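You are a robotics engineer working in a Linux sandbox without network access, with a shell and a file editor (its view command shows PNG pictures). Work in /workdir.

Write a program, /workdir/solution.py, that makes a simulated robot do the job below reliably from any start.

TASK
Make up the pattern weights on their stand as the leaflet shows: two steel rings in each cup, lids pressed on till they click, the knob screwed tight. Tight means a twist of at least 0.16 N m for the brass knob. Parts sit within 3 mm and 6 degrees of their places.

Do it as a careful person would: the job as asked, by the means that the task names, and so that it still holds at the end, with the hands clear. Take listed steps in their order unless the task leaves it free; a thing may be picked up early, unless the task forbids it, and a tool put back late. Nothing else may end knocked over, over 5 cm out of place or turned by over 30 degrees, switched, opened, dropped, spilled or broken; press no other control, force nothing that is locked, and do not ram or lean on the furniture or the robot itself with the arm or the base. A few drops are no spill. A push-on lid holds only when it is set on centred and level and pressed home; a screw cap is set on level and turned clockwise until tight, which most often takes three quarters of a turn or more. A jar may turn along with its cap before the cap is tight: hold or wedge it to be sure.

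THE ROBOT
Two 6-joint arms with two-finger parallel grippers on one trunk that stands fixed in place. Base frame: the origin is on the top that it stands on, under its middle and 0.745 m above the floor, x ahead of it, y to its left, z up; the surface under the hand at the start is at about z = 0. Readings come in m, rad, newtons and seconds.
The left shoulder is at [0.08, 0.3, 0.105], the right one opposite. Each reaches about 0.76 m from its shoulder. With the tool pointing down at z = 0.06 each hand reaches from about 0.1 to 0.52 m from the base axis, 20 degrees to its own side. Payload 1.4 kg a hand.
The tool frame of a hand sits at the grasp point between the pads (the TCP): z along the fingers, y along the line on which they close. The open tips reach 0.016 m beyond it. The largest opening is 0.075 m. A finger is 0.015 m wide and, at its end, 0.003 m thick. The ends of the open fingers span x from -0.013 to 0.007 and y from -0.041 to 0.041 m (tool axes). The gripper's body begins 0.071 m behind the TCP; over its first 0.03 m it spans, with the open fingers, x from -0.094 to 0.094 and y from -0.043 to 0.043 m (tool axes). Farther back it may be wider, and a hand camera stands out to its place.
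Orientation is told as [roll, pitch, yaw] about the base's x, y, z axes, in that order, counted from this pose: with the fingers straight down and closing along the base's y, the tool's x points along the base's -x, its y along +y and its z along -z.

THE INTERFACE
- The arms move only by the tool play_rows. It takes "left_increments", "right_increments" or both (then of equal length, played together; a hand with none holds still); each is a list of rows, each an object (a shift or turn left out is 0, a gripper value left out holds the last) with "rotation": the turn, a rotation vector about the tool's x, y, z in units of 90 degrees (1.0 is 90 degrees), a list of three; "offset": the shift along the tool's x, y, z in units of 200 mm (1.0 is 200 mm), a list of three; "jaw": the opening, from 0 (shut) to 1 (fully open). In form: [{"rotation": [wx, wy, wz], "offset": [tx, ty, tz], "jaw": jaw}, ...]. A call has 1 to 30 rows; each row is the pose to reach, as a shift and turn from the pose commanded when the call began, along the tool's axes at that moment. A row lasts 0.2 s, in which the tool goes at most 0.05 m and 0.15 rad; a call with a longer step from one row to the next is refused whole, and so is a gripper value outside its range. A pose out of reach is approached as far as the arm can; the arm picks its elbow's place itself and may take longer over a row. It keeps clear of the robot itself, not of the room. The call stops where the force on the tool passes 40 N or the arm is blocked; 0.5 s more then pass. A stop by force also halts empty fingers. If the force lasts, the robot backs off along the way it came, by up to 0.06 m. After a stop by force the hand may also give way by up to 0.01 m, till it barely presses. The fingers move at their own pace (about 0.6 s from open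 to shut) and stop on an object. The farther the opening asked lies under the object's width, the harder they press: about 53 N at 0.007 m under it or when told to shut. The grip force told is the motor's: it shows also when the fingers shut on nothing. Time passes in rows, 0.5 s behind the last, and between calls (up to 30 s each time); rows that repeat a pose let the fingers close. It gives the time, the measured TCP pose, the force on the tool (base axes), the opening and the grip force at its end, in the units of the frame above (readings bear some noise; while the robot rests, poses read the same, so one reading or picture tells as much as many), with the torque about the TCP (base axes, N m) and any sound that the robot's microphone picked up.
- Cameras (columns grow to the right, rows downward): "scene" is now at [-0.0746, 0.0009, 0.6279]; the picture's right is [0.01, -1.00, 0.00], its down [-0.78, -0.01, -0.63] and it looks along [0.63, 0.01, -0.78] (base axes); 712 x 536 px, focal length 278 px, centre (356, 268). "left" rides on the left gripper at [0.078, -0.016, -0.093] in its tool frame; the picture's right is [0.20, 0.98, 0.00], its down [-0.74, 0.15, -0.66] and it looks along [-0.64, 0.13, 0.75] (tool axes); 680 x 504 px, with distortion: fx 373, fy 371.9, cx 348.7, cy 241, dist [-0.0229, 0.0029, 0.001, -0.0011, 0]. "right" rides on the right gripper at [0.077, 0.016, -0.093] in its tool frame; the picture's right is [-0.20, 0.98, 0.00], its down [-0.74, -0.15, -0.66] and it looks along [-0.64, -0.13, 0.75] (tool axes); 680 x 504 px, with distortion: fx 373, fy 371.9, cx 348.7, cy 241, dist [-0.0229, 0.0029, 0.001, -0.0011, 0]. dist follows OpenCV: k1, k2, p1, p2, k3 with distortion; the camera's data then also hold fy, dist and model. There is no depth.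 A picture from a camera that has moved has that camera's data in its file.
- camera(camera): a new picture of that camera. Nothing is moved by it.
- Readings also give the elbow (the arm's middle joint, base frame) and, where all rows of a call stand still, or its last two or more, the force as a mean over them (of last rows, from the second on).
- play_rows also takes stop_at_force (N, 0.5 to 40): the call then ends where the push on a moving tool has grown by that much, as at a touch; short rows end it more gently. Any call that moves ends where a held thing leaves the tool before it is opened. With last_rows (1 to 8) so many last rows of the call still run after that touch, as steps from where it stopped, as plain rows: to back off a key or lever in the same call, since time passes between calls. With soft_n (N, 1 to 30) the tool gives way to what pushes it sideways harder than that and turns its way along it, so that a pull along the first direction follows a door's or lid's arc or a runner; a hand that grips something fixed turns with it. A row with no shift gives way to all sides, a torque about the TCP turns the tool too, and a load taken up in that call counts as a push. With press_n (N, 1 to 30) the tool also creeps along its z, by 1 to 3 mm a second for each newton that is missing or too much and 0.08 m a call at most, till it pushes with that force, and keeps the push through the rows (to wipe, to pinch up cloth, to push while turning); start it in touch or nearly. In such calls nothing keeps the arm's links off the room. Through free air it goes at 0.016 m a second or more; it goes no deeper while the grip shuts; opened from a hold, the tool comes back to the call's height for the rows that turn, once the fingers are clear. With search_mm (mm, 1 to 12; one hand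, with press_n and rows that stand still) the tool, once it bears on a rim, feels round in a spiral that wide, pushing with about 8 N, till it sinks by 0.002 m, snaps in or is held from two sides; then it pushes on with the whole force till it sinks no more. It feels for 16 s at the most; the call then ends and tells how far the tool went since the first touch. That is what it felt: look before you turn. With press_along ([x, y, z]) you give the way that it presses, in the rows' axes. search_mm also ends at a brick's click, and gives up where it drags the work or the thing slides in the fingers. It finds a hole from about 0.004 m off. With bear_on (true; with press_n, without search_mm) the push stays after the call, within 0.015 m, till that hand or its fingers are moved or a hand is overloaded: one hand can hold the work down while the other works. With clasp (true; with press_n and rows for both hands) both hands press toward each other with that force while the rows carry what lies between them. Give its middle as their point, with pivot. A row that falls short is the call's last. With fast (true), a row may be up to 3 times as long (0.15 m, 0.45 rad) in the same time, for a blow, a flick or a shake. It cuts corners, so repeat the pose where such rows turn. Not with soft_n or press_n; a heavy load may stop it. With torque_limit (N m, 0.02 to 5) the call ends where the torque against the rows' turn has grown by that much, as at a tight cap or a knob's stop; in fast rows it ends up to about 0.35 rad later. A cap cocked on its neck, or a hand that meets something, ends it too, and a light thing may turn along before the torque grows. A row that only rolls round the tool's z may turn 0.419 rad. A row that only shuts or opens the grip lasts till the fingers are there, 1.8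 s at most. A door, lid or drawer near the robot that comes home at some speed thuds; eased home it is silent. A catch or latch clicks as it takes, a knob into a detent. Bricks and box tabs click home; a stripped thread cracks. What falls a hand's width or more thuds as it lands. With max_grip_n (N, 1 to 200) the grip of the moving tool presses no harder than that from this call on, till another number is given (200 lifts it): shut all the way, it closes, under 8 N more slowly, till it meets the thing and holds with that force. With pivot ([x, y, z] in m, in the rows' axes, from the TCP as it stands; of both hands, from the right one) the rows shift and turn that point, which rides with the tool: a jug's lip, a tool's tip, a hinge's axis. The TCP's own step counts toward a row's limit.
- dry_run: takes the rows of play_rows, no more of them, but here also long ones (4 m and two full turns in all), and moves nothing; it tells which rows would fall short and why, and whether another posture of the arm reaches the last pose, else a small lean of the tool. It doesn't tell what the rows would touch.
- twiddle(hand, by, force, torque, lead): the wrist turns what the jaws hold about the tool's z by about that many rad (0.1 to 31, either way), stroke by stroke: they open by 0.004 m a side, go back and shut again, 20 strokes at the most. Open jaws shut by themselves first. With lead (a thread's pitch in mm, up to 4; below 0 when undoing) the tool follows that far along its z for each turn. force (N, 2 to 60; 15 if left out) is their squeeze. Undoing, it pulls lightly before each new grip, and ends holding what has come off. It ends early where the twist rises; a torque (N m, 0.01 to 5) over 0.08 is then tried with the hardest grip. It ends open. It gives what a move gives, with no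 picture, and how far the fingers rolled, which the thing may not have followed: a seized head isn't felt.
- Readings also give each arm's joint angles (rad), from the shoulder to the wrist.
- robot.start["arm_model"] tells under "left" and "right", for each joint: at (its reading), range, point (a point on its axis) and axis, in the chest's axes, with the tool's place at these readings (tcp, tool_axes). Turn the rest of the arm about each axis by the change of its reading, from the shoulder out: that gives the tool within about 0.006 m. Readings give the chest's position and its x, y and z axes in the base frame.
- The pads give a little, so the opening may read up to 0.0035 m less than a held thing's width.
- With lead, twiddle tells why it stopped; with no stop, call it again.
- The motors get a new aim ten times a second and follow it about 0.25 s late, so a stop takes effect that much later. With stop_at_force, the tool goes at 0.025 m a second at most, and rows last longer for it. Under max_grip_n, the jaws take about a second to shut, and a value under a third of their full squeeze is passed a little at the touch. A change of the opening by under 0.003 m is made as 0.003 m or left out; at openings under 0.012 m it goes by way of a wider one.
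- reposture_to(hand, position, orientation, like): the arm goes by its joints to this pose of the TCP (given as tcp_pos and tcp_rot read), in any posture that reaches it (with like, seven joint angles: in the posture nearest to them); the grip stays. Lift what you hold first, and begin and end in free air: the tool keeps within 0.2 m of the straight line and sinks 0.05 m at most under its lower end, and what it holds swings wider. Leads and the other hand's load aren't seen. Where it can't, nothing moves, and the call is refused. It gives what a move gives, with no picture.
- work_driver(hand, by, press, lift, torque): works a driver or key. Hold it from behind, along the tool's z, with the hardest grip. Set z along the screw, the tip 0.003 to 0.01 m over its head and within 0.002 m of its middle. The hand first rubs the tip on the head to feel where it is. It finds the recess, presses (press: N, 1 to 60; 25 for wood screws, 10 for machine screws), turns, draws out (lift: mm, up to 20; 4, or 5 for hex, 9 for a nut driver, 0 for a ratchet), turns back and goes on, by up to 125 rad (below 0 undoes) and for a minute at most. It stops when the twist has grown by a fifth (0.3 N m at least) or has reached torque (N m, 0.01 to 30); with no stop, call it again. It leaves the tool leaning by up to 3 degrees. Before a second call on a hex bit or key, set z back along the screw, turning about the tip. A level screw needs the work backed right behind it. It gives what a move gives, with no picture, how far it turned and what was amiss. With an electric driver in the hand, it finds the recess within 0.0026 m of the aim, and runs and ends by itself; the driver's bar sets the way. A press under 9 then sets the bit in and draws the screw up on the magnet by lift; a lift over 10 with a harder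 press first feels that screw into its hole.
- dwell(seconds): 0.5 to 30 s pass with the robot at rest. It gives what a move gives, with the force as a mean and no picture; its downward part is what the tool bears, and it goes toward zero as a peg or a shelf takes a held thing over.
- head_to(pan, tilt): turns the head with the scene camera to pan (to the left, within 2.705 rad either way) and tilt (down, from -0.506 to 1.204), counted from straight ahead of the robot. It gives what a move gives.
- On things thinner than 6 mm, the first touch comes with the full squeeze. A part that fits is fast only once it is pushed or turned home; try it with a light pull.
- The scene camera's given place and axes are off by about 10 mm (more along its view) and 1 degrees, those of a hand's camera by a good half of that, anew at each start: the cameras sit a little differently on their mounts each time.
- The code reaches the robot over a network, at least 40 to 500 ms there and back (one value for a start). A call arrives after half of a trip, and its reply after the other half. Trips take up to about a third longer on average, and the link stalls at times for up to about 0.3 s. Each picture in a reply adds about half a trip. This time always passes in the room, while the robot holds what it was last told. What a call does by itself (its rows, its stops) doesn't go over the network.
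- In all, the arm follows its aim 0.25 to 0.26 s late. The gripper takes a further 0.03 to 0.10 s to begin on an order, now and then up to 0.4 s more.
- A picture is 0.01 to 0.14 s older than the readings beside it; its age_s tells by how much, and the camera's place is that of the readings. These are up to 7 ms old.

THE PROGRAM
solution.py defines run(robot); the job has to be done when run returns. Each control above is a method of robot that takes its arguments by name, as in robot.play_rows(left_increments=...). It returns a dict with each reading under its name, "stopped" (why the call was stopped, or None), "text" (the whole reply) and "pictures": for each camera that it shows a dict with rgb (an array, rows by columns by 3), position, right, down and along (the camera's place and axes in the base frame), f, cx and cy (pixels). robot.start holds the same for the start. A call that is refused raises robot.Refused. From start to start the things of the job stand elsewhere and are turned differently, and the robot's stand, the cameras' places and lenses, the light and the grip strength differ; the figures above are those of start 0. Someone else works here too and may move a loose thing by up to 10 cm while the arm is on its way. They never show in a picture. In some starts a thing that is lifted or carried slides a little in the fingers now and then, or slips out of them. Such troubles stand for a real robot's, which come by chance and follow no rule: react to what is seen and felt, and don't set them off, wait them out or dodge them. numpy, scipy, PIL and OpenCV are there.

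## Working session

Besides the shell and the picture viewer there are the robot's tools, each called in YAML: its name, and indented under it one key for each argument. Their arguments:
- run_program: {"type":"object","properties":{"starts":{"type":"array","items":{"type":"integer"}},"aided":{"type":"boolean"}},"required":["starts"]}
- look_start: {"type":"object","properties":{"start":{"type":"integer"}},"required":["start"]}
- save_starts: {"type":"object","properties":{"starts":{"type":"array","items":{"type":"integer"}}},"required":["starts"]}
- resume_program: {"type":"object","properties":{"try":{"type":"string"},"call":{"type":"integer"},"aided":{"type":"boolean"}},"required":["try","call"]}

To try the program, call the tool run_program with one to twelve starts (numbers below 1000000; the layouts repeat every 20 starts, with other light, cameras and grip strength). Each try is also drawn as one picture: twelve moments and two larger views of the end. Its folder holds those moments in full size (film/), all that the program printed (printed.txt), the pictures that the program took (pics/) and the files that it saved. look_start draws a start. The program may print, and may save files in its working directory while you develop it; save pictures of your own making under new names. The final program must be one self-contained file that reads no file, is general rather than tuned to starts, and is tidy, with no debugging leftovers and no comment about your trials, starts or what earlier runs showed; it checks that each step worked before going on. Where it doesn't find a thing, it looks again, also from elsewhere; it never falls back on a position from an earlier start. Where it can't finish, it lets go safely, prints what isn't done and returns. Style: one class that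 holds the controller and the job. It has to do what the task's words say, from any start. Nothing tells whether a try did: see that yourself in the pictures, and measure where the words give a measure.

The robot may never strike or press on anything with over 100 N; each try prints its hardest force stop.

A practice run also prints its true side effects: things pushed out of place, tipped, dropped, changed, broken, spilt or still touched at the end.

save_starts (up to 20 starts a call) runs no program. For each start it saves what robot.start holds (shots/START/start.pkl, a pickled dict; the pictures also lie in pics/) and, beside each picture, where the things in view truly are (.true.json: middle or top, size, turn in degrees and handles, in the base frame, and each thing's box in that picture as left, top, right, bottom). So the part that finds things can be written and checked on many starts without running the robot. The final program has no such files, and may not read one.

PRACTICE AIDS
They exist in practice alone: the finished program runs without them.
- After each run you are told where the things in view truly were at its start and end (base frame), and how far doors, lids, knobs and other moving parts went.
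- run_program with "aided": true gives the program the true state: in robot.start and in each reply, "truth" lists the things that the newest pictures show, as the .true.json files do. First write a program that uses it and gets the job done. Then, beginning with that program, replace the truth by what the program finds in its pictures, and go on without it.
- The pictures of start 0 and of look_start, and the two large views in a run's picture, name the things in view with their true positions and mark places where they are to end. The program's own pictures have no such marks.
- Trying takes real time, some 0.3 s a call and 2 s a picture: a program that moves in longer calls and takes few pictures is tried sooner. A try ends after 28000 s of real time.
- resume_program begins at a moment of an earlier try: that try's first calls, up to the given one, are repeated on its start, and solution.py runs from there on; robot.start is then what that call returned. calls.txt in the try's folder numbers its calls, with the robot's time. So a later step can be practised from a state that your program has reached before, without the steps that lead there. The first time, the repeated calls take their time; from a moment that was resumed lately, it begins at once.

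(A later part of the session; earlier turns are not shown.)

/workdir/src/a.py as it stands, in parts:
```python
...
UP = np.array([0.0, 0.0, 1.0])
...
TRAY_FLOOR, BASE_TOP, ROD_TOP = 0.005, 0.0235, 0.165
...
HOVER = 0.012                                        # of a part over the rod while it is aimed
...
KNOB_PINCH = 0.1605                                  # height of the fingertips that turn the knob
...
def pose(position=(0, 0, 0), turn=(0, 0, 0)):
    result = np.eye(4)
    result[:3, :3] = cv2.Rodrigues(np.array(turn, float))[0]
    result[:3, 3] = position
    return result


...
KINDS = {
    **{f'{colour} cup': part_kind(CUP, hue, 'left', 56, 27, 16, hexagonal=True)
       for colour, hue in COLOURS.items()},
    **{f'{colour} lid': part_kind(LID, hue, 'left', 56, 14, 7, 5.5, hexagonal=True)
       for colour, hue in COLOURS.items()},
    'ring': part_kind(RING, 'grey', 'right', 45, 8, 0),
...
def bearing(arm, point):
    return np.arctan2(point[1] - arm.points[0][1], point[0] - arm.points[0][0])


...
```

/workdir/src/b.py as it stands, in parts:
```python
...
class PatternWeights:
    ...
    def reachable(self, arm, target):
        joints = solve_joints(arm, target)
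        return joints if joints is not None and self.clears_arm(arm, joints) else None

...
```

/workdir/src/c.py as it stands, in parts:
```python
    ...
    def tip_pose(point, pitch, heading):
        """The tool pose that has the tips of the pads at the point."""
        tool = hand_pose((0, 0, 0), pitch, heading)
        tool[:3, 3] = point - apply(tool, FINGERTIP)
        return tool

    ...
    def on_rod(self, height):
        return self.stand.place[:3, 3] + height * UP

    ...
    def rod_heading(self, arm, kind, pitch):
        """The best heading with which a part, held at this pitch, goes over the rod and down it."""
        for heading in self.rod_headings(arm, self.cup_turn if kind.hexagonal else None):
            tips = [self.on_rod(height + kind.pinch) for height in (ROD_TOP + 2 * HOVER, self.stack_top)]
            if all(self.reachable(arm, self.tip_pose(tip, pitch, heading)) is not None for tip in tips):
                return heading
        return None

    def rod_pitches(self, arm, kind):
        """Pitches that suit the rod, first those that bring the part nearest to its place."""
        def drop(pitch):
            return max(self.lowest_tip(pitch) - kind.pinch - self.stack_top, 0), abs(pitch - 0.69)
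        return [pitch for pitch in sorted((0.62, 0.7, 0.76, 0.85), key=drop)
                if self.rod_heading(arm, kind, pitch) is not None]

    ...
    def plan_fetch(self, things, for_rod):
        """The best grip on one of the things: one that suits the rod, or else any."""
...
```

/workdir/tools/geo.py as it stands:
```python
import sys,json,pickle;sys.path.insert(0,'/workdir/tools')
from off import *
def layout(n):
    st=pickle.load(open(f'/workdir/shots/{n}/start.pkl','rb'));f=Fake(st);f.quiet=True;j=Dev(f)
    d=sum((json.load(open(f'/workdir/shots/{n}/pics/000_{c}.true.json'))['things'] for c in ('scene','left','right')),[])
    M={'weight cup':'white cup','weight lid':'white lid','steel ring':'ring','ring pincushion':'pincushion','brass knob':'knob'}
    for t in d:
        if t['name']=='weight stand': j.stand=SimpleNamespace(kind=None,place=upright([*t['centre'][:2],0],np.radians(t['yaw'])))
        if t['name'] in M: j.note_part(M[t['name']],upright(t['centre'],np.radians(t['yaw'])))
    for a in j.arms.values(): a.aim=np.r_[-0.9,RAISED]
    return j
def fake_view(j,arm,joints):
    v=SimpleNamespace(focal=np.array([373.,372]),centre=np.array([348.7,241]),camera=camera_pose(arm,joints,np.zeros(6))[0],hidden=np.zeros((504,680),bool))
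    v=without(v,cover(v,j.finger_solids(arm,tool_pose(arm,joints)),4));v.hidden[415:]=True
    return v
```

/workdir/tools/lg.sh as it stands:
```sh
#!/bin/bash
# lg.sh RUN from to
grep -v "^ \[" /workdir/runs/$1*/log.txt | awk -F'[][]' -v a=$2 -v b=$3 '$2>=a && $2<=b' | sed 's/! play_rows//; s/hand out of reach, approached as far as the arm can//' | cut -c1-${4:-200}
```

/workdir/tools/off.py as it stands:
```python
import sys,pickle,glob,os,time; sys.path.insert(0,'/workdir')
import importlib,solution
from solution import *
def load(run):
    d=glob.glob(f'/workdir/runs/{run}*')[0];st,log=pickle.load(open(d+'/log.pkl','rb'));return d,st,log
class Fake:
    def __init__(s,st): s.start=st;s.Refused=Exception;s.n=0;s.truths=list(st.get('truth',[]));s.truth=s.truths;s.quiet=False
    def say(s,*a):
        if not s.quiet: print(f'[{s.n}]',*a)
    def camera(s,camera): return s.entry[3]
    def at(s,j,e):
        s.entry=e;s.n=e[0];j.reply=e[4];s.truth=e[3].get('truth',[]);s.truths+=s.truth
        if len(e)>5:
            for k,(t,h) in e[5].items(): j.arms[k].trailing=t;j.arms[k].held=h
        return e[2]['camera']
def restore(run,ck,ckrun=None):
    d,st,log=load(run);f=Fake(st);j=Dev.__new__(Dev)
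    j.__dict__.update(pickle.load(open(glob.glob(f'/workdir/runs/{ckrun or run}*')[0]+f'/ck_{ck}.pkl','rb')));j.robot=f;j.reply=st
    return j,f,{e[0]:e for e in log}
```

View /workdir/runs/044_start0/film.png

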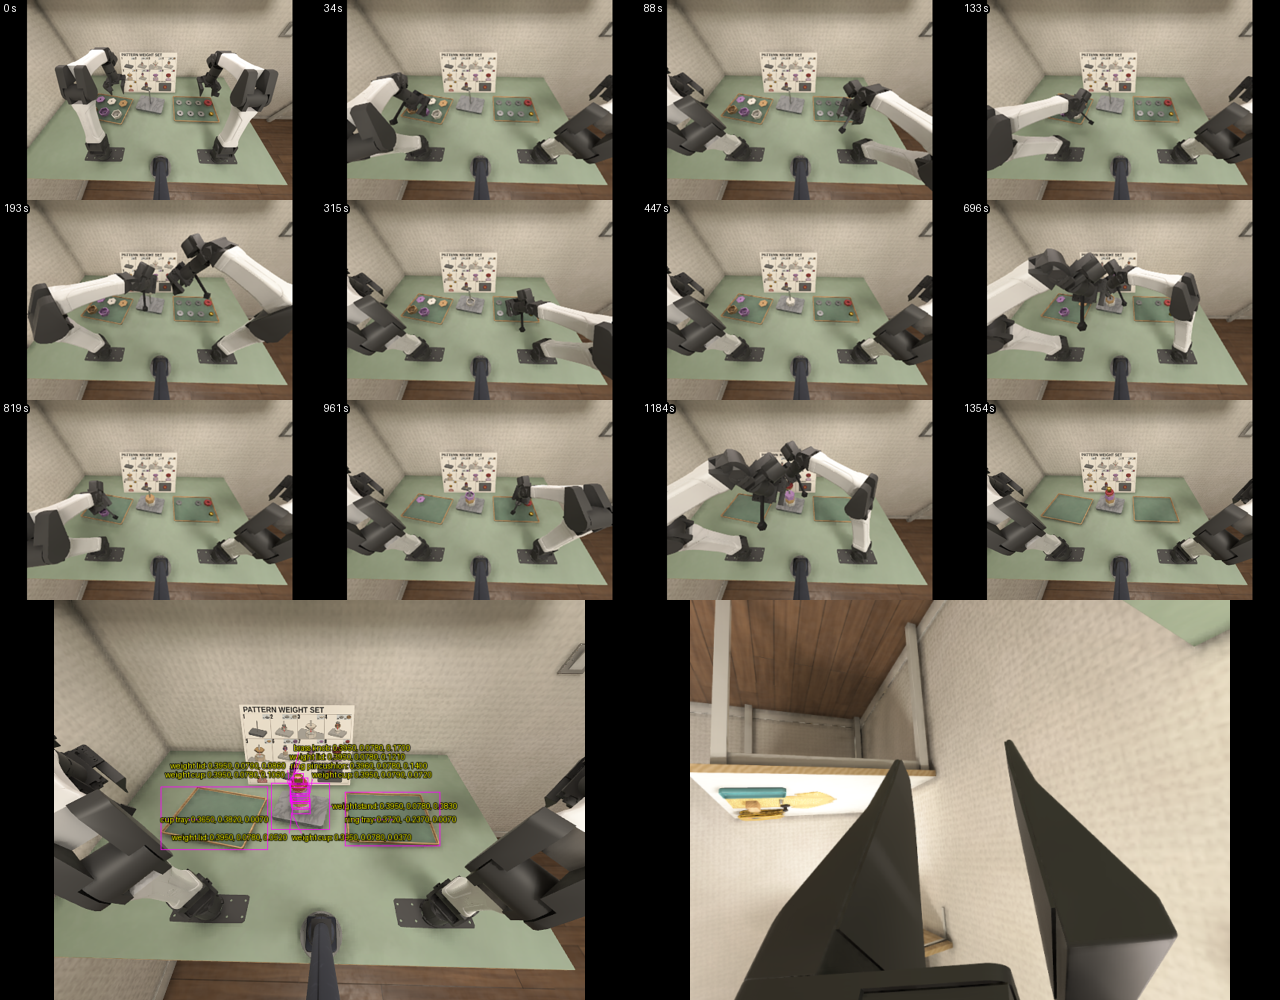

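```bash
cd /workdir; cat > my/p3.py <<'E'
import sys;sys.path.insert(0,'/workdir/tools')
from geo import *
for n in range(20):
    j=layout(n)
    out=[]
    for side in ('right','left'):
      arm=j.arms[side]
      for pitch in (0.7,0.85,1.0):
        r=[]
        for lim in (0.4,0.75):
            hs=[]
            for h in bearing(arm,j.on_rod(0))+np.arange(-.9,1,.05):
                q=j.reachable(arm,j.tip_pose(j.on_rod(KNOB_PINCH),pitch,h))
                if q is not None and q[2]>lim and abs(h)<1.9: hs.append(h)
            r.append(np.ptp(hs) if hs else 0)
        out.append('%s%.2f: %.2f/%.2f'%(side[0],pitch,*r))
    print(n,' '.join(out))
E
python3 my/p3.py; for s in 13 2 1 5; do echo "== $s"; awk '/checkpoint knob started/{f=1} f' runs/044_start$s/log.txt | grep -v '~play' | cut -c1-130 | awk 'NR<5 || /tighten|friction|heard|check/' | head -16; done
```

```text
0 r0.70: 1.85/1.60 r0.85: 1.85/1.85 r1.00: 1.85/1.85 l0.70: 1.85/1.85 l0.85: 1.85/1.85 l1.00: 1.85/1.85
1 r0.70: 1.85/1.85 r0.85: 1.85/1.85 r1.00: 1.85/1.85 l0.70: 1.85/1.85 l0.85: 1.85/1.85 l1.00: 1.85/1.85
2 r0.70: 1.80/1.80 r0.85: 1.80/1.80 r1.00: 1.80/1.80 l0.70: 1.85/1.85 l0.85: 1.85/1.85 l1.00: 1.85/1.85
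3 r0.70: 1.85/1.85 r0.85: 1.85/1.85 r1.00: 1.85/1.85 l0.70: 1.85/1.85 l0.85: 1.85/1.85 l1.00: 1.85/1.85
4 r0.70: 1.85/1.85 r0.85: 1.85/1.85 r1.00: 1.85/1.85 l0.70: 1.85/1.85 l0.85: 1.85/1.85 l1.00: 1.85/1.85
5 r0.70: 1.85/1.60 r0.85: 1.85/1.85 r1.00: 1.85/1.85 l0.70: 1.85/1.85 l0.85: 1.85/1.85 l1.00: 1.85/1.85
6 r0.70: 1.80/1.80 r0.85: 1.80/1.80 r1.00: 1.80/1.80 l0.70: 1.80/1.80 l0.85: 1.80/1.80 l1.00: 1.80/1.80
7 r0.70: 1.85/1.85 r0.85: 1.85/1.85 r1.00: 1.85/1.85 l0.70: 1.85/1.85 l0.85: 1.85/1.85 l1.00: 1.85/1.85
8 r0.70: 1.85/1.85 r0.85: 1.85/1.85 r1.00: 1.85/1.85 l0.70: 1.85/1.85 l0.85: 1.85/1.85 l1.00: 1.85/1.85
9 r0.70: 1.85/1.85 r0.85: 1.85/1.85 r1.00: 1.85/1.85 l0.70: 1.85/1.85 l0.85: 1.85/1.85 l1.00: 1.85/1.85
10 r0.70: 1.85/1.85 r0.85: 1.85/1.85 r1.00: 1.85/1.85 l0.70: 1.85/1.85 l0.85: 1.85/1.85 l1.00: 1.85/1.85
11 r0.70: 1.85/1.85 r0.85: 1.85/1.85 r1.00: 1.85/1.85 l0.70: 1.85/1.85 l0.85: 1.85/1.85 l1.00: 1.85/1.85
12 r0.70: 1.80/1.80 r0.85: 1.80/1.80 r1.00: 1.80/1.80 l0.70: 1.85/1.85 l0.85: 1.85/1.85 l1.00: 1.85/1.85
13 r0.70: 1.60/1.20 r0.85: 1.75/1.75 r1.00: 1.75/1.75 l0.70: 1.85/1.85 l0.85: 1.85/1.85 l1.00: 1.85/1.85
14 r0.70: 1.85/1.85 r0.85: 1.85/1.85 r1.00: 1.85/1.85 l0.70: 1.85/1.85 l0.85: 1.85/1.85 l1.00: 1.85/1.85
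15 r0.70: 1.85/1.80 r0.85: 1.85/1.85 r1.00: 1.85/1.85 l0.70: 1.85/1.85 l0.85: 1.85/1.85 l1.00: 1.85/1.85
16 r0.70: 1.85/1.85 r0.85: 1.85/1.85 r1.00: 1.85/1.85 l0.70: 1.85/1.85 l0.85: 1.85/1.85 l1.00: 1.85/1.85
17 r0.70: 1.85/1.85 r0.85: 1.85/1.85 r1.00: 1.85/1.85 l0.70: 1.85/1.85 l0.85: 1.85/1.85 l1.00: 1.85/1.85
18 r0.70: 1.85/1.70 r0.85: 1.85/1.85 r1.00: 1.85/1.85 l0.70: 1.85/1.85 l0.85: 1.85/1.85 l1.00: 1.85/1.85
19 r0.70: 1.85/1.85 r0.85: 1.85/1.85 r1.00: 1.85/1.85 l0.70: 1.85/1.85 l0.85: 1.85/1.85 l1.00: 1.85/1.85
== 13
[554] checkpoint knob started 1604.8
[557]    stroke h 12.5 tip [  1.1   0.6 154.8]  Tz 0.01 o 0.0278 s83:-94 c37:-153 c72:-153 c106:-92 p142:-46 k170:-153
[560]    stroke h 12.4 tip [  0.8   0.5 158.1]  Tz 0.03 o 0.0266 s83:-94 c37:-153 c72:-153 c106:-92 p142:-43 k170:119
[562]    stroke h 12.3 tip [  0.9   0.5 158.9]  Tz 0.06 o 0.0278 s83:-94 c37:-153 c72:-153 c106:-92 p142:-43 k170:27
[600] checkpoint knob run down 1802.7
[606]    friction [ 1.  2.  1. -1.]
[609]    tighten h 52.6 tip [  1.7   1.  161.3]  Tz 0.06 o 0.027 s83:-94 c37:-153 c72:-154 c106:-92 p142:-20 k165:-43
[610]    tighten h 12.1 tip [  1.8   0.7 160.9]  Tz 0.01 o 0.027 s83:-94 c37:-153 c72:-154 c106:-92 p142:-20 k165:-84
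[614]    tighten h 52.7 tip [  1.    0.8 166. ]  Tz 0.03 o 0.0263 s83:-94 c37:-153 c72:-154 c106:-92 p142:-19 k165:-132
[615]    tighten h 12.0 tip [  1.2   1.2 165.6]  Tz 0.04 o 0.0263 s83:-94 c37:-153 c72:-154 c106:-92 p142:-19 k165:-172
[619]    tighten h 52.6 tip [  2.2   1.4 158.5]  Tz 0.04 o 0.027 s83:-94 c37:-153 c72:-154 c106:-92 p142:-19 k165:136
[620]    tighten h 12.2 tip [  2.4   0.6 158.4]  Tz 0.07 o 0.027 s83:-94 c37:-153 c72:-154 c106:-92 p142:-19 k165:95
[623]    tighten h 53.5 tip [  2.5   1.6 162.2]  Tz 0.0 o 0.0266 s83:-94 c37:-153 c72:-154 c106:-92 p142:-19 k165:44
[624]    tighten h 12.1 tip [  2.5   0.8 162. ]  Tz 0.05 o 0.0266 s83:-94 c37:-153 c72:-154 c106:-92 p142:-19 k165:3
[628]    tighten h 54.4 tip [ -0.8  -2.3 165.4]  Tz 0.19 o 0.0263 s83:-94 c37:-153 c72:-154 c106:-92 p142:-19 k165:-24
[633]    tighten h 82.1 tip [  2.8   6.4 159.4]  Tz 0.63 o 0.0263 s83:-94 c37:-153 c72:-154 c106:-92 p142:-19 k165:-24
== 2
[533] checkpoint knob started 1513.7
[536]    stroke h 4.3 tip [  0.3  -3.2 161.6]  Tz 0.04 o 0.0277 s83:-85 c37:157 c72:157 c106:156 p142:-41 k170:-157
[538]    stroke h 4.3 tip [  0.1  -3.1 161.4]  Tz 0.05 o 0.0266 s83:-85 c37:157 c72:157 c106:156 p142:-40 k170:111
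[540]    stroke h 4.4 tip [  1.   -3.  162.2]  Tz 0.0 o 0.027 s83:-85 c37:157 c72:157 c106:156 p142:-40 k170:7
[570] checkpoint knob run down 1692.9
[575]    friction [0. 6. 3. 3.]
[578]    tighten h 54.9 tip [  1.7  -1.8 163.4]  Tz 0.02 o 0.0258 s83:-85 c37:157 c72:157 c106:156 p142:-36 k165:-55
[579]    tighten h 4.2 tip [  0.5  -3.  162. ]  Tz 0.01 o 0.0258 s83:-85 c37:157 c72:157 c106:156 p142:-36 k165:-106
[582]    tighten h 55.2 tip [  2.3  -0.9 163.2]  Tz 0.05 o 0.0258 s83:-85 c37:157 c72:157 c106:156 p142:-35 k165:-160
[583]    tighten h 4.9 tip [  1.4  -2.7 161.6]  Tz 0.05 o 0.0258 s83:-85 c37:157 c72:157 c106:156 p142:-35 k165:149
[586]    tighten h 55.3 tip [  2.1  -1.2 163.1]  Tz 0.08 o 0.0262 s83:-85 c37:157 c72:157 c106:156 p142:-35 k165:93
[587]    tighten h 5.0 tip [  1.1  -2.9 161.5]  Tz 0.03 o 0.0262 s83:-85 c37:157 c72:157 c106:156 p142:-35 k165:42
[590]    tighten h 57.9 tip [  2.4  -0.9 163.8]  Tz 0.35 o 0.0266 s83:-85 c37:157 c72:157 c106:156 p142:-34 k165:-8
[591]    tighten h 30.8 tip [ -1.8  -3.9 162.8]  Tz 0.07 o 0.0258 s83:-85 c37:157 c72:157 c106:156 p142:-34 k165:-8
[592]    tighten h 6.9 tip [ -5.1  -4.1 162.2]  Tz 0.15 o 0.0266 s83:-85 c37:157 c72:157 c106:156 p142:-34 k165:-8
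[595]    tighten h 59.0 tip [  7.5   6.8 164.8]  Tz 0.39 o 0.0255 s83:-85 c37:157 c72:157 c106:156 p142:-34 k165:-8
== 1
[502] checkpoint knob started 1250.6
[505]    stroke h -9.0 tip [  0.2  -1.  162.3]  Tz 0.07 o 0.0276 s83:-82 c37:-80 c72:-81 c106:-141 p140:-26 k170:-173
[507]    stroke h -9.1 tip [ -0.3  -0.7 162.5]  Tz 0.06 o 0.0276 s83:-82 c37:-80 c72:-81 c106:-141 p140:-26 k170:81
[509]    stroke h -9.0 tip [ -0.3  -0.8 162.3]  Tz 0.03 o 0.0276 s83:-82 c37:-80 c72:-81 c106:-141 p140:-26 k170:-24
[537] checkpoint knob run down 1413.7
[542]    friction [ 9. -1.  1.  1.]
[545]    tighten h 44.3 tip [ -0.6   0.2 164.1]  Tz 0.01 o 0.026 s83:-82 c37:-80 c72:-81 c106:-141 p140:-26 k165:-101
[546]    tighten h -6.9 tip [ -0.6  -0.6 164. ]  Tz 0.06 o 0.026 s83:-82 c37:-80 c72:-81 c106:-141 p140:-26 k165:-152
[549]    tighten h 44.0 tip [ -0.8  -0.  163.8]  Tz 0.01 o 0.026 s83:-82 c37:-80 c72:-81 c106:-141 p140:-26 k165:153
[550]    tighten h -7.1 tip [ -0.8  -0.7 163.6]  Tz 0.03 o 0.026 s83:-82 c37:-80 c72:-81 c106:-141 p140:-26 k165:101
[553]    tighten h 44.5 tip [ -0.6  -0.  163.6]  Tz 0.01 o 0.026 s83:-82 c37:-80 c72:-81 c106:-141 p140:-26 k165:46
[554]    tighten h -6.5 tip [ -1.3  -0.7 163.1]  Tz 0.18 o 0.026 s83:-82 c37:-80 c72:-81 c106:-141 p140:-26 k165:-6
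[557]    tighten h 73.2 tip [ -0.4   2.4 163.5]  Tz 0.52 o 0.0268 s83:-82 c37:-80 c72:-81 c106:-141 p140:-26 k165:-25
[561] checkpoint knob 1477.1
== 5
[521] checkpoint knob started 1407.8
[524]    stroke h -1.2 tip [ -0.3  -1.9 155.3]  Tz 0.08 o 0.0278 s83:-78 c37:-77 c72:166 c106:167 p140:-25 k170:-162
[527]    stroke h -0.9 tip [ -1.1  -2.1 155.5]  Tz 0.03 o 0.0265 s83:-78 c37:-77 c72:166 c106:167 p140:-25 k170:105
[529]    stroke h -1.0 tip [  1.3  -2.8 153.6]  Tz 0.07 o 0.0272 s83:-78 c37:-77 c72:166 c106:167 p140:-22 k170:3
[566] checkpoint knob run down 1595.3
[572]    friction [5. 3. 3. 1.]
[576]    tighten h 45.4 tip [  0.8  -1.4 155.7]  Tz 0.04 o 0.0265 s83:-78 c37:-77 c72:166 c106:168 p140:11 k165:-58
[577]    tighten h -1.6 tip [ -0.8  -2.  155.4]  Tz 0.05 o 0.0265 s83:-78 c37:-77 c72:166 c106:168 p140:11 k165:-106
[581]    tighten h 46.4 tip [  0.5  -1.6 159.7]  Tz 0.05 o 0.027 s83:-78 c37:-77 c72:167 c106:168 p140:11 k165:-158
[582]    tighten h -1.1 tip [ -1.1  -2.  159.3]  Tz 0.04 o 0.027 s83:-78 c37:-77 c72:167 c106:168 p140:11 k165:154
[586]    tighten h 45.5 tip [  1.2  -0.7 154.5]  Tz 0.02 o 0.027 s83:-78 c37:-77 c72:167 c106:168 p140:13 k165:102
[587]    tighten h -2.1 tip [  0.2  -1.9 153.9]  Tz 0.07 o 0.027 s83:-78 c37:-77 c72:167 c106:168 p140:13 k165:54
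[591]    tighten h 46.2 tip [  0.8  -1.4 156. ]  Tz -0.01 o 0.0265 s83:-78 c37:-77 c72:167 c106:168 p140:17 k165:3
[592]    tighten h 1.5 tip [ -3.4  -2.1 155.7]  Tz 0.36 o 0.0272 s83:-78 c37:-77 c72:167 c106:168 p140:17 k165:-22
[595]    tighten h 76.7 tip [  3.    4.  161.4]  Tz 0.54 o 0.0267 s83:-78 c37:-77 c72:167 c106:168 p140:17 k165:-22
[600] checkpoint knob 1683.5
```

```bash
cd /workdir; for s in 13 2 5; do echo "== $s"; grep -E "press|touch|heard|square|inspect|FAILED|wiggle" runs/044_start$s/log.txt | grep -v "'ring'[^c]*$" | sed -e "s/\[('stand', [-0-9]*, [-0-9]*, 83, //" -e "s/'//g" | cut -c1-200 | head -40; done
```

```text
== 13
[81]   inspect q 0.98/146 [ 0.5 -0.6  0.1] yaw 1.0 tilt 0.4 -94.0, 0)] [(stand, 341, 146, 83, -94.0, 0), (cup, 342, 146, 37, -153.0, 0)]
[114]   inspect q 0.88/152 [-0.4  1.   0.1] yaw 1.5 tilt 0.4 -94.0, 0)] [(stand, 341, 146, 83, -94.0, 0), (ring, 342, 146, 32, -67.0, 0), (cup, 342, 146, 37, -153.0, 0)]
[114]   inspect q 1.00/16 [-0.3  0.4  0.8] yaw -0.0 tilt 0.1 -94.0, 0)] [(stand, 341, 146, 83, -94.0, 0), (ring, 342, 146, 32, -67.0, 0), (cup, 342, 146, 37, -153.0, 0)]
[178]   press right 0.92 1.0082352675357868
[185]   touch [-0.6  0.6  2.1] [0.0, 0.1, 1.6]
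[186]   ! play_rows {fast: True} None [heard: snap]
[186]   touch [0.7 1.2 6.4] [-0.4, -0.4, -1.3]
[222]   inspect q 1.00/162 [-0.1 -1.  -0.8] yaw 1.3 tilt 0.5 -94.0, 0)] [(ring, 342, 146, 40, -79.0, 0), (lid, 342, 146, 52, -153.0, 0), (cup, 342, 145, 72, -153.0, 0)]
[256]   inspect q 1.00/149 [-0.4  1.1 -0.9] yaw 0.9 tilt 0.4 -94.0, 0)] [(lid, 342, 146, 52, -153.0, 0), (ring, 343, 145, 67, -86.0, 0), (cup, 342, 146, 72, -153.0, 0)]
[256]   inspect q 1.00/16 [-0.1  0.2  1.4] yaw 0.1 tilt 0.0 -94.0, 0)] [(lid, 342, 146, 52, -153.0, 0), (ring, 343, 145, 67, -86.0, 0), (cup, 342, 146, 72, -153.0, 0)]
[260]    TAKE FAILED 0.0588
[339]   press right 0.6 1.0082352675357868
[349]   touch [-0.7 -0.2  0.9] [0.4, 2.0, 1.2]
[350]   ! play_rows {fast: True} None [heard: snap]
[350]   touch [-0.8  0.7  1.6] [2.1, 2.6, 1.1]
[385]   inspect q 0.99/161 [-0.3 -1.4 -1.8] yaw 1.2 tilt 0.6 -94.0, 0)] [(ring, 342, 146, 75, -77.0, 0), (lid, 342, 145, 86, -93.0, 0), (cup, 342, 145, 107, -93.0, 0)]
[419]   inspect q 0.97/151 [-0.9  2.2 -0.7] yaw 2.3 tilt 0.4 -94.0, 0)] [(lid, 341, 145, 86, -93.0, 0), (ring, 342, 147, 101, -45.0, 0), (cup, 342, 146, 107, -92.0, 0)]
[419]   inspect q 1.00/16 [-1.3  1.3  1.8] yaw -0.2 tilt 0.1 -94.0, 0)] [(lid, 341, 145, 86, -93.0, 0), (ring, 342, 147, 101, -45.0, 0), (cup, 342, 146, 107, -92.0, 0)]
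[484]   press right 0.6 1.0082352675357868
[494]   ! play_rows {} None [heard: snap]
[494]   touch [0.8 0.9 0.1] [0.9, 2.8, 0.7]
[495]   touch [3.4 3.7 1.6] [1.9, 2.7, 0.7]
[526]   inspect q 0.95/79 [ 0.3 -0.2  1. ] yaw 0.1 tilt 0.5 -94.0, 0)] [(ring, 341, 146, 109, -94.0, 0), (lid, 342, 146, 122, -152.0, 0), (pincushion, 342, 146, 142, -47.0, 0)]
== 2
[78]   inspect q 0.97/144 [-0.2 -0.5  0.4] yaw 1.2 tilt 0.6 -85.0, 0)] [(stand, 324, 78, 83, -85.0, 0), (cup, 324, 78, 37, 156.0, 0)]
[116]   inspect q 0.92/151 [-0.7  1.5 -0.3] yaw 2.9 tilt 0.9 -85.0, 0)] [(stand, 324, 78, 83, -85.0, 0), (ring, 324, 77, 32, -88.0, 0), (cup, 324, 78, 37, 157.0, 0)]
[116]   inspect q 1.00/14 [-0.6  0.5  0.3] yaw -0.2 tilt 0.4 -85.0, 0)] [(stand, 324, 78, 83, -85.0, 0), (ring, 324, 77, 32, -88.0, 0), (cup, 324, 78, 37, 157.0, 0)]
[185]   press right 0.92 0.9614907277403693
[192]   touch [ 0.7 -0.1  4.2] [-0.2, -0.4, 0.5]
[193]   ! play_rows {fast: True} None [heard: snap]
[193]   touch [ 2.3 -0.2  6.1] [-0.5, -1.5, -1.4]
[223]   inspect q 0.98/151 [ 0.  -0.6 -0.8] yaw 1.9 tilt 0.5 -85.0, 0)] [(ring, 324, 78, 40, -69.0, 0), (lid, 324, 78, 52, 157.0, 0), (cup, 324, 77, 72, 157.0, 0)]
[253]   inspect q 0.98/159 [-0.6 -0.4 -2.8] yaw 2.7 tilt 0.8 -85.0, 0)] [(lid, 324, 78, 52, 157.0, 0), (ring, 323, 77, 67, -35.0, 0), (cup, 324, 77, 72, 157.0, 0)]
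[253]   inspect q 0.90/20 [-0.5  0.4 -0.9] yaw -0.1 tilt 0.1 -85.0, 0)] [(lid, 324, 78, 52, 157.0, 0), (ring, 323, 77, 67, -35.0, 0), (cup, 324, 77, 72, 157.0, 0)]
[318]   press right 0.6 0.9614907277403693
[325]   touch [ 0.4 -1.   5.4] [0.0, 0.3, 0.6]
[326]   ! play_rows {fast: True} None [heard: snap]
[326]   touch [2.7 0.8 8.5] [1.4, 1.6, -0.9]
[358]   inspect q 0.99/151 [ 0.7  1.3 -1.9] yaw 1.1 tilt 0.6 -85.0, 0)] [(ring, 324, 77, 75, -66.0, 0), (lid, 324, 77, 86, -143.0, 0), (cup, 324, 78, 107, 156.0, 0)]
[397]   inspect q 0.97/151 [ 0.1  0.2 -3. ] yaw 2.0 tilt 0.7 -85.0, 0)] [(lid, 324, 77, 86, -143.0, 0), (ring, 323, 77, 101, -79.0, 0), (cup, 324, 78, 107, 156.0, 0)]
[397]   inspect q 0.88/16 [-0.1  0.2  0.2] yaw -0.4 tilt 0.0 -85.0, 0)] [(lid, 324, 77, 86, -143.0, 0), (ring, 323, 77, 101, -79.0, 0), (cup, 324, 78, 107, 156.0, 0)]
[469]   press right 0.6 0.9614907277403693
[477]   ! play_rows {} None [heard: snap]
[477]   touch [ 0.4 -0.4  1.6] [0.7, 1.7, 1.1]
[478]   touch [2.  0.7 1.9] [-2.0, -1.4, -0.8]
[509]   inspect q 0.74/74 [-0.2 -0.8 -2.4] yaw -0.9 tilt 1.1 -85.0, 0)] [(ring, 324, 78, 109, -53.0, 0), (lid, 324, 78, 122, -144.0, 0), (pincushion, 323, 77, 142, -41.0, 0)]
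== 5
[77]   inspect q 0.85/160 [-0.1 -0.8  0.1] yaw 1.1 tilt 0.6 -78.0, 0)] [(stand, 387, 86, 83, -78.0, 0), (cup, 387, 86, 37, -77.0, 0)]
[112]   inspect q 0.93/162 [-1.1  1.9 -0.1] yaw 1.8 tilt 0.6 -78.0, 0)] [(stand, 387, 86, 83, -78.0, 0), (ring, 387, 85, 32, -66.0, 0), (cup, 387, 86, 37, -77.0, 0)]
[112]   inspect q 1.00/17 [-1.1  1.5  0.8] yaw -0.1 tilt 0.1 -78.0, 0)] [(stand, 387, 86, 83, -78.0, 0), (ring, 387, 85, 32, -66.0, 0), (cup, 387, 86, 37, -77.0, 0)]
[175]   press right 0.92 0.8675226972876446
[182]   touch [ 0.7 -0.   4.3] [-0.3, 0.7, 1.2]
[183]   ! play_rows {fast: True} None [heard: snap]
[183]   touch [-0.1 -0.   7.6] [-1.5, -2.2, -1.1]
[219]   inspect q 0.99/163 [ 0.7 -0.5 -0.9] yaw 1.3 tilt 0.3 -78.0, 0)] [(ring, 387, 86, 40, -41.0, 0), (lid, 387, 86, 52, -138.0, 0), (cup, 387, 86, 72, 163.0, 0)]
[252]   inspect q 0.99/162 [-0.8  0.9 -1.6] yaw 9.1 tilt 0.5 -78.0, 0)] [(lid, 387, 86, 52, -138.0, 0), (ring, 386, 86, 67, -25.0, 0), (cup, 386, 85, 72, 170.0, 0)]
[252]   inspect q 1.00/15 [-0.8  0.9  0.8] yaw 0.1 tilt 0.1 -78.0, 0)] [(lid, 387, 86, 52, -138.0, 0), (ring, 386, 86, 67, -25.0, 0), (cup, 386, 85, 72, 170.0, 0)]
[314]    square left 0.85 -46.72609268503934
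[325]   press left 0.6 -0.5792804461328332
[330]   touch [0.8 0.9 4.3] [0.8, 0.3, 1.2]
[331]   ! play_rows {fast: True} None [heard: snap]
[331]   touch [1.8 1.2 2.5] [-0.3, 0.3, -2.0]
[359]   inspect q 0.98/163 [ 0.8 -0.9 -1.3] yaw 1.5 tilt 0.3 -78.0, 0)] [(ring, 387, 86, 75, -59.0, 0), (lid, 387, 86, 86, -135.0, 0), (cup, 387, 85, 107, 163.0, 0)]
[388]   inspect q 1.00/158 [-0.9  0.8 -2.6] yaw 6.1 tilt 0.5 -78.0, 0)] [(lid, 387, 86, 86, -135.0, 0), (ring, 386, 85, 101, -49.0, 0), (cup, 386, 86, 107, 167.0, 0)]
[388]   inspect q 1.00/18 [-0.8  0.8 -0. ] yaw -0.1 tilt 0.4 -78.0, 0)] [(lid, 387, 86, 86, -135.0, 0), (ring, 386, 85, 101, -49.0, 0), (cup, 386, 86, 107, 167.0, 0)]
[450]   press left 0.6 -0.5792804461328332
[456]   touch [0.4 0.4 1.7] [0.9, -1.4, 0.2]
[457]   ! play_rows {fast: True} None [heard: snap]
[457]   touch [ 1.9 -0.4 -0. ] [0.6, 0.7, -1.4]
[493]   inspect q 0.78/81 [-0.8 -0.5 -2.8] yaw 1.1 tilt 1.5 -78.0, 0)] [(ring, 386, 86, 109, -19.0, 0), (lid, 386, 86, 121, -133.0, 0), (pincushion, 387, 85, 140, -25.0, 0)]
```

```bash
cd /workdir; tools/lg.sh 044_start5 236 252 190 | grep -E "lower|aim|force|!"; tools/lg.sh 044_start5 280 322 190| grep -E "lower|aim|force|inspect|square|!" ; tools/lg.sh 044_start5 376 450 200 | grep -E "lower|aim|force|inspect|square|!"; grep -c . runs/044_start*/log.txt; grep -h -E "FAILED|wiggle|square|seek|~force" runs/044_start*/log.txt | cut -c1-150 | head -40
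```

```text
[240]   aim [0.9 1.2 9.8] bias [-0.1 -1.   1.7] in_hand [ 6.6  0.5 16.2] true [('stand', 387, 86, 83, -78.0, 0)] [('ring', 387, 86, 179, -25.0, 1)]
[243]   lower True lag [ 0.7  0.4 -4.2] tip z 153.3 [1.3, 1.6, -0.2]
[244]   lower True lag [ 0.6  0.9 -4.4] tip z 140.1 [2.5, 2.4, -0.5]
[245]   lower True lag [ 0.3  0.8 -3.6] tip z 86.0 [0.9, 0.4, 0.1]
[285]   inspect q 0.98/145 [-1.2  0.8 -1.8] yaw 8.9 tilt 0.5 [('stand', 387, 86, 83, -78.0, 0)] [('ring', 386, 86, 67, -25.0, 0), ('cup', 386, 85, 72, 170.0, 0), ('ring', 386, 86, 75, -55.0,
[285]   inspect q 1.00/23 [-0.9  1.1  0.9] yaw -0.0 tilt 0.5 [('stand', 387, 86, 83, -78.0, 0)] [('ring', 386, 86, 67, -25.0, 0), ('cup', 386, 85, 72, 170.0, 0), ('ring', 386, 86, 75, -55.0,
[303]   aim [-0.6 -0.1  9.1] bias [-1.2  0.3  2. ] in_hand [ 8.9 -0.3 21.4] true [('stand', 387, 86, 83, -78.0, 0)] [('lid', 386, 86, 181, -137.0, 1)]
[304]   lower True lag [-0.2  0.  -1.7] tip z 161.7 [0.8, -1.1, 0.1]
[305]   lower True lag [ 0.1  0.1 -2.7] tip z 147.7 [1.8, -0.2, 0.6]
[306]   lower True lag [-0.6  0.1  0.7] tip z 90.6 [-0.5, 0.8, 2.2]
[313]   inspect q 0.88/92 [-0.1 -0.8  0.6] yaw 7.1 tilt 0.4 [('stand', 387, 86, 83, -78.0, 0)] [('cup', 387, 85, 72, 170.0, 0), ('ring', 387, 86, 75, -56.0, 0), ('lid', 386, 85, 88, -131.0, 
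[314]    square left 0.85 -46.72609268503934
[378]   aim [0.5 0.7 8.3] bias [-0.4 -1.   1.5] in_hand [ 5.6  0.5 16.7] true [('stand', 387, 86, 83, -78.0, 0)] [('ring', 387, 86, 178, -48.0, 1)]
[379]   lower True lag [ 0.2 -0.9 -6. ] tip z 151.1 [1.3, 1.8, 0.1]
[380]   lower True lag [ 0.3 -0.1 -5.6] tip z 138.5 [1.9, 0.9, -0.2]
[381]   lower True lag [ 0.7  0.4 -4.3] tip z 120.4 [1.3, 1.4, 0.2]
[388]   inspect q 1.00/158 [-0.9  0.8 -2.6] yaw 6.1 tilt 0.5 [('stand', 387, 86, 83, -78.0, 0)] [('lid', 387, 86, 86, -135.0, 0), ('ring', 386, 85, 101, -49.0, 0), ('cup', 386, 86, 107, 167.0, 0)]
[388]   inspect q 1.00/18 [-0.8  0.8 -0. ] yaw -0.1 tilt 0.4 [('stand', 387, 86, 83, -78.0, 0)] [('lid', 387, 86, 86, -135.0, 0), ('ring', 386, 85, 101, -49.0, 0), ('cup', 386, 86, 107, 167.0, 0)]
[407]   aim [0.2 1.9 9.6] bias [-0.1 -1.8  2. ] in_hand [ 5.3  0.6 17.1] true [('stand', 387, 86, 83, -78.0, 0)] [('ring', 387, 87, 179, -18.0, 1)]
[409]   lower True lag [ 0.1  1.  -4.3] tip z 153.4 [0.9, 2.0, 0.4]
[410]   lower True lag [ 0.4  0.8 -3.7] tip z 141.0 [1.4, 1.0, -0.4]
[411]   lower True lag [-0.   0.2 -2.6] tip z 122.5 [1.5, 1.7, -0.9]
[418]   inspect q 0.99/144 [-1.4  1.1 -2.7] yaw 6.1 tilt 0.5 [('stand', 387, 86, 83, -78.0, 0)] [('ring', 386, 86, 101, -49.0, 0), ('cup', 386, 86, 106, 167.0, 0), ('ring', 386, 86, 109, -19.0, 0)]
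[418]   inspect q 1.00/25 [-1.3  1.4  0. ] yaw -0.2 tilt 0.5 [('stand', 387, 86, 83, -78.0, 0)] [('ring', 386, 86, 101, -49.0, 0), ('cup', 386, 86, 106, 167.0, 0), ('ring', 386, 86, 109, -19.0, 0)]
[438]   aim [ 1.3 -0.3  9.2] bias [-0.9  0.6  1.8] in_hand [ 7.9 -0.3 22.2] true [('stand', 387, 86, 83, -78.0, 0)] [('lid', 387, 85, 181, -137.0, 1)]
[440]   lower True lag [-0.5 -0.4 -0.8] tip z 162.3 [1.4, -1.2, 0.6]
[441]   lower True lag [-0.3  0.2 -0.9] tip z 149.3 [0.2, 0.2, -0.6]
[442]   lower True lag [-0.2 -0.2  1. ] tip z 126.2 [0.2, -0.4, 0.1]
[450]   inspect q 0.98/117 [0.6 0.2 0.2] yaw 4.0 tilt 1.9 [('stand', 387, 86, 83, -78.0, 0)] [('cup', 386, 86, 106, 167.0, 0), ('ring', 386, 86, 109, -19.0, 0), ('lid', 386, 86, 123, -134.0, 3)]
runs/044_start0/log.txt:298
runs/044_start1/log.txt:321
runs/044_start13/log.txt:339
runs/044_start2/log.txt:328
runs/044_start3/log.txt:338
runs/044_start4/log.txt:308
runs/044_start5/log.txt:317
runs/044_start6/log.txt:320
[77]   lower ('wiggle', True) lag [-0.4 -0.3  0.5] tip z 157.7 [-0.9, 0.3, -1.0]
[170]   lower ('wiggle', True) lag [-0.4  0.  -0.9] tip z 149.9 [-0.7, 1.1, -0.4]
[213]   lower ('wiggle', True) lag [ 0.1 -0.9  2. ] tip z 159.1 [-1.9, 0.5, -0.3]
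[260]    TAKE FAILED 0.0588
[264]    seek ring [ 398.8 -141.9    5. ] 22 [ 378. -142.   16.] [532. -50.  16.] [526.  16.  16.]
[143]   lower ('wiggle', True) lag [-0.2 -2.9 -1.9] tip z 144.8 [-0.9, 0.6, -0.8]
[301]   ~force left [-3.9, 4.5, 7.5] [0.0, -0.2, -0.8] line lower
[302]   lower ('wiggle', True) lag [-0.8  0.8 -0.8] tip z 148.5 [-0.5, 0.0, -0.2]
[314]    square left 0.85 -46.72609268503934
[67]   lower ('wiggle', True) lag [-0.9  1.3 -1.5] tip z 157.8 [-0.1, -0.4, -1.3]
[349]    TAKE FAILED 0.0052
[354]    seek ring [ 215.2 -337.1    5.8] 22 [ 206. -324.   16.] [ 208. -482.   16.] [  66. -210.   16.]
```

```bash
cd /workdir; cat > my/p4.py <<'E'
import sys;sys.path.insert(0,'/workdir/tools')
from geo import *
for n in range(20):
    j=layout(n)
    out=[]
    for name,top in (('ring',.0505),('ring',.0852),('ring',.12),('pincushion',.1276),('knob',.1526),('white cup',.0582),('white lid',.12)):
        k=KINDS[name];arm=j.arms[k.side];j.stack_top=top
        ps=j.rod_pitches(arm,k);p=ps[0];h=j.rod_heading(arm,k,p)
        q=j.reachable(arm,j.tip_pose(j.on_rod(ROD_TOP+2*HOVER+k.pinch),p,h))
        out.append('%.2f:%.2f'%(p,q[2]))
    j.stack_top=BASE_TOP
    m=[]
    for t in j.things:
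        pl=j.plan_fetch([t],True)
        if pl: m.append(j.reachable(pl.arm,pose(.06*UP)@pl.tool)[2])
    print(n,' '.join(out),'fetch min %.2f'%min(m),len(m),len(j.things))
E
python3 my/p4.py
```

```text
0 0.85:1.37 0.70:1.04 0.70:1.04 0.70:0.97 0.70:1.01 0.76:1.54 0.70:1.49 fetch min 1.86 14 14
1 0.85:1.81 0.70:1.60 0.70:1.60 0.70:1.55 0.70:1.57 0.76:1.42 0.70:1.36 fetch min 1.87 14 14
2 0.85:1.58 0.70:1.32 0.70:1.32 0.70:1.26 0.70:1.29 0.76:1.76 0.70:1.73 fetch min 2.17 13 13
3 0.85:1.92 0.70:1.73 0.70:1.73 0.70:1.68 0.70:1.70 0.76:1.63 0.70:1.58 fetch min 2.16 13 13
4 0.85:1.50 0.70:1.22 0.70:1.22 0.70:1.17 0.70:1.20 0.76:1.63 0.70:1.60 fetch min 1.92 14 14
5 0.85:1.36 0.70:1.03 0.70:1.03 0.70:0.96 0.70:1.00 0.76:1.62 0.70:1.58 fetch min 2.17 13 13
6 0.85:2.00 0.70:1.81 0.70:1.81 0.70:1.77 0.70:1.79 0.76:1.69 0.70:1.65 fetch min 2.25 13 13
7 0.85:1.74 0.70:1.51 0.70:1.51 0.70:1.46 0.70:1.49 0.76:1.49 0.70:1.43 fetch min 2.12 14 14
8 0.85:1.59 0.70:1.33 0.70:1.33 0.70:1.28 0.70:1.31 0.76:1.38 0.70:1.33 fetch min 1.98 14 14
9 0.85:1.85 0.70:1.65 0.70:1.65 0.70:1.60 0.70:1.62 0.76:1.43 0.70:1.37 fetch min 2.13 13 13
10 0.85:1.57 0.70:1.31 0.70:1.31 0.70:1.26 0.70:1.28 0.76:1.71 0.70:1.68 fetch min 2.15 14 14
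11 0.85:1.84 0.70:1.63 0.70:1.63 0.70:1.59 0.70:1.61 0.76:1.39 0.70:1.33 fetch min 2.00 14 14
12 0.85:1.42 0.70:1.12 0.70:1.12 0.70:1.06 0.70:1.09 0.76:1.74 0.70:1.71 fetch min 1.76 13 13
13 0.85:1.24 0.70:0.85 0.70:0.85 0.70:0.76 0.70:0.81 0.76:1.78 0.70:1.75 fetch min 1.96 13 13
14 0.85:1.86 0.70:1.65 0.70:1.65 0.70:1.60 0.70:1.63 0.76:1.52 0.70:1.47 fetch min 2.17 13 13
15 0.85:1.41 0.70:1.10 0.70:1.10 0.70:1.04 0.70:1.07 0.76:1.57 0.70:1.53 fetch min 1.99 14 14
16 0.85:1.75 0.70:1.53 0.70:1.53 0.70:1.48 0.70:1.50 0.76:1.20 0.70:1.13 fetch min 2.04 14 14
17 0.85:1.67 0.70:1.43 0.70:1.43 0.70:1.38 0.70:1.41 0.76:1.60 0.70:1.56 fetch min 2.10 13 13
18 0.85:1.40 0.70:1.09 0.70:1.09 0.70:1.02 0.70:1.06 0.76:1.59 0.70:1.54 fetch min 1.97 14 14
19 0.85:1.74 0.70:1.51 0.70:1.51 0.70:1.46 0.70:1.48 0.76:1.25 0.70:1.19 fetch min 2.02 14 14
```

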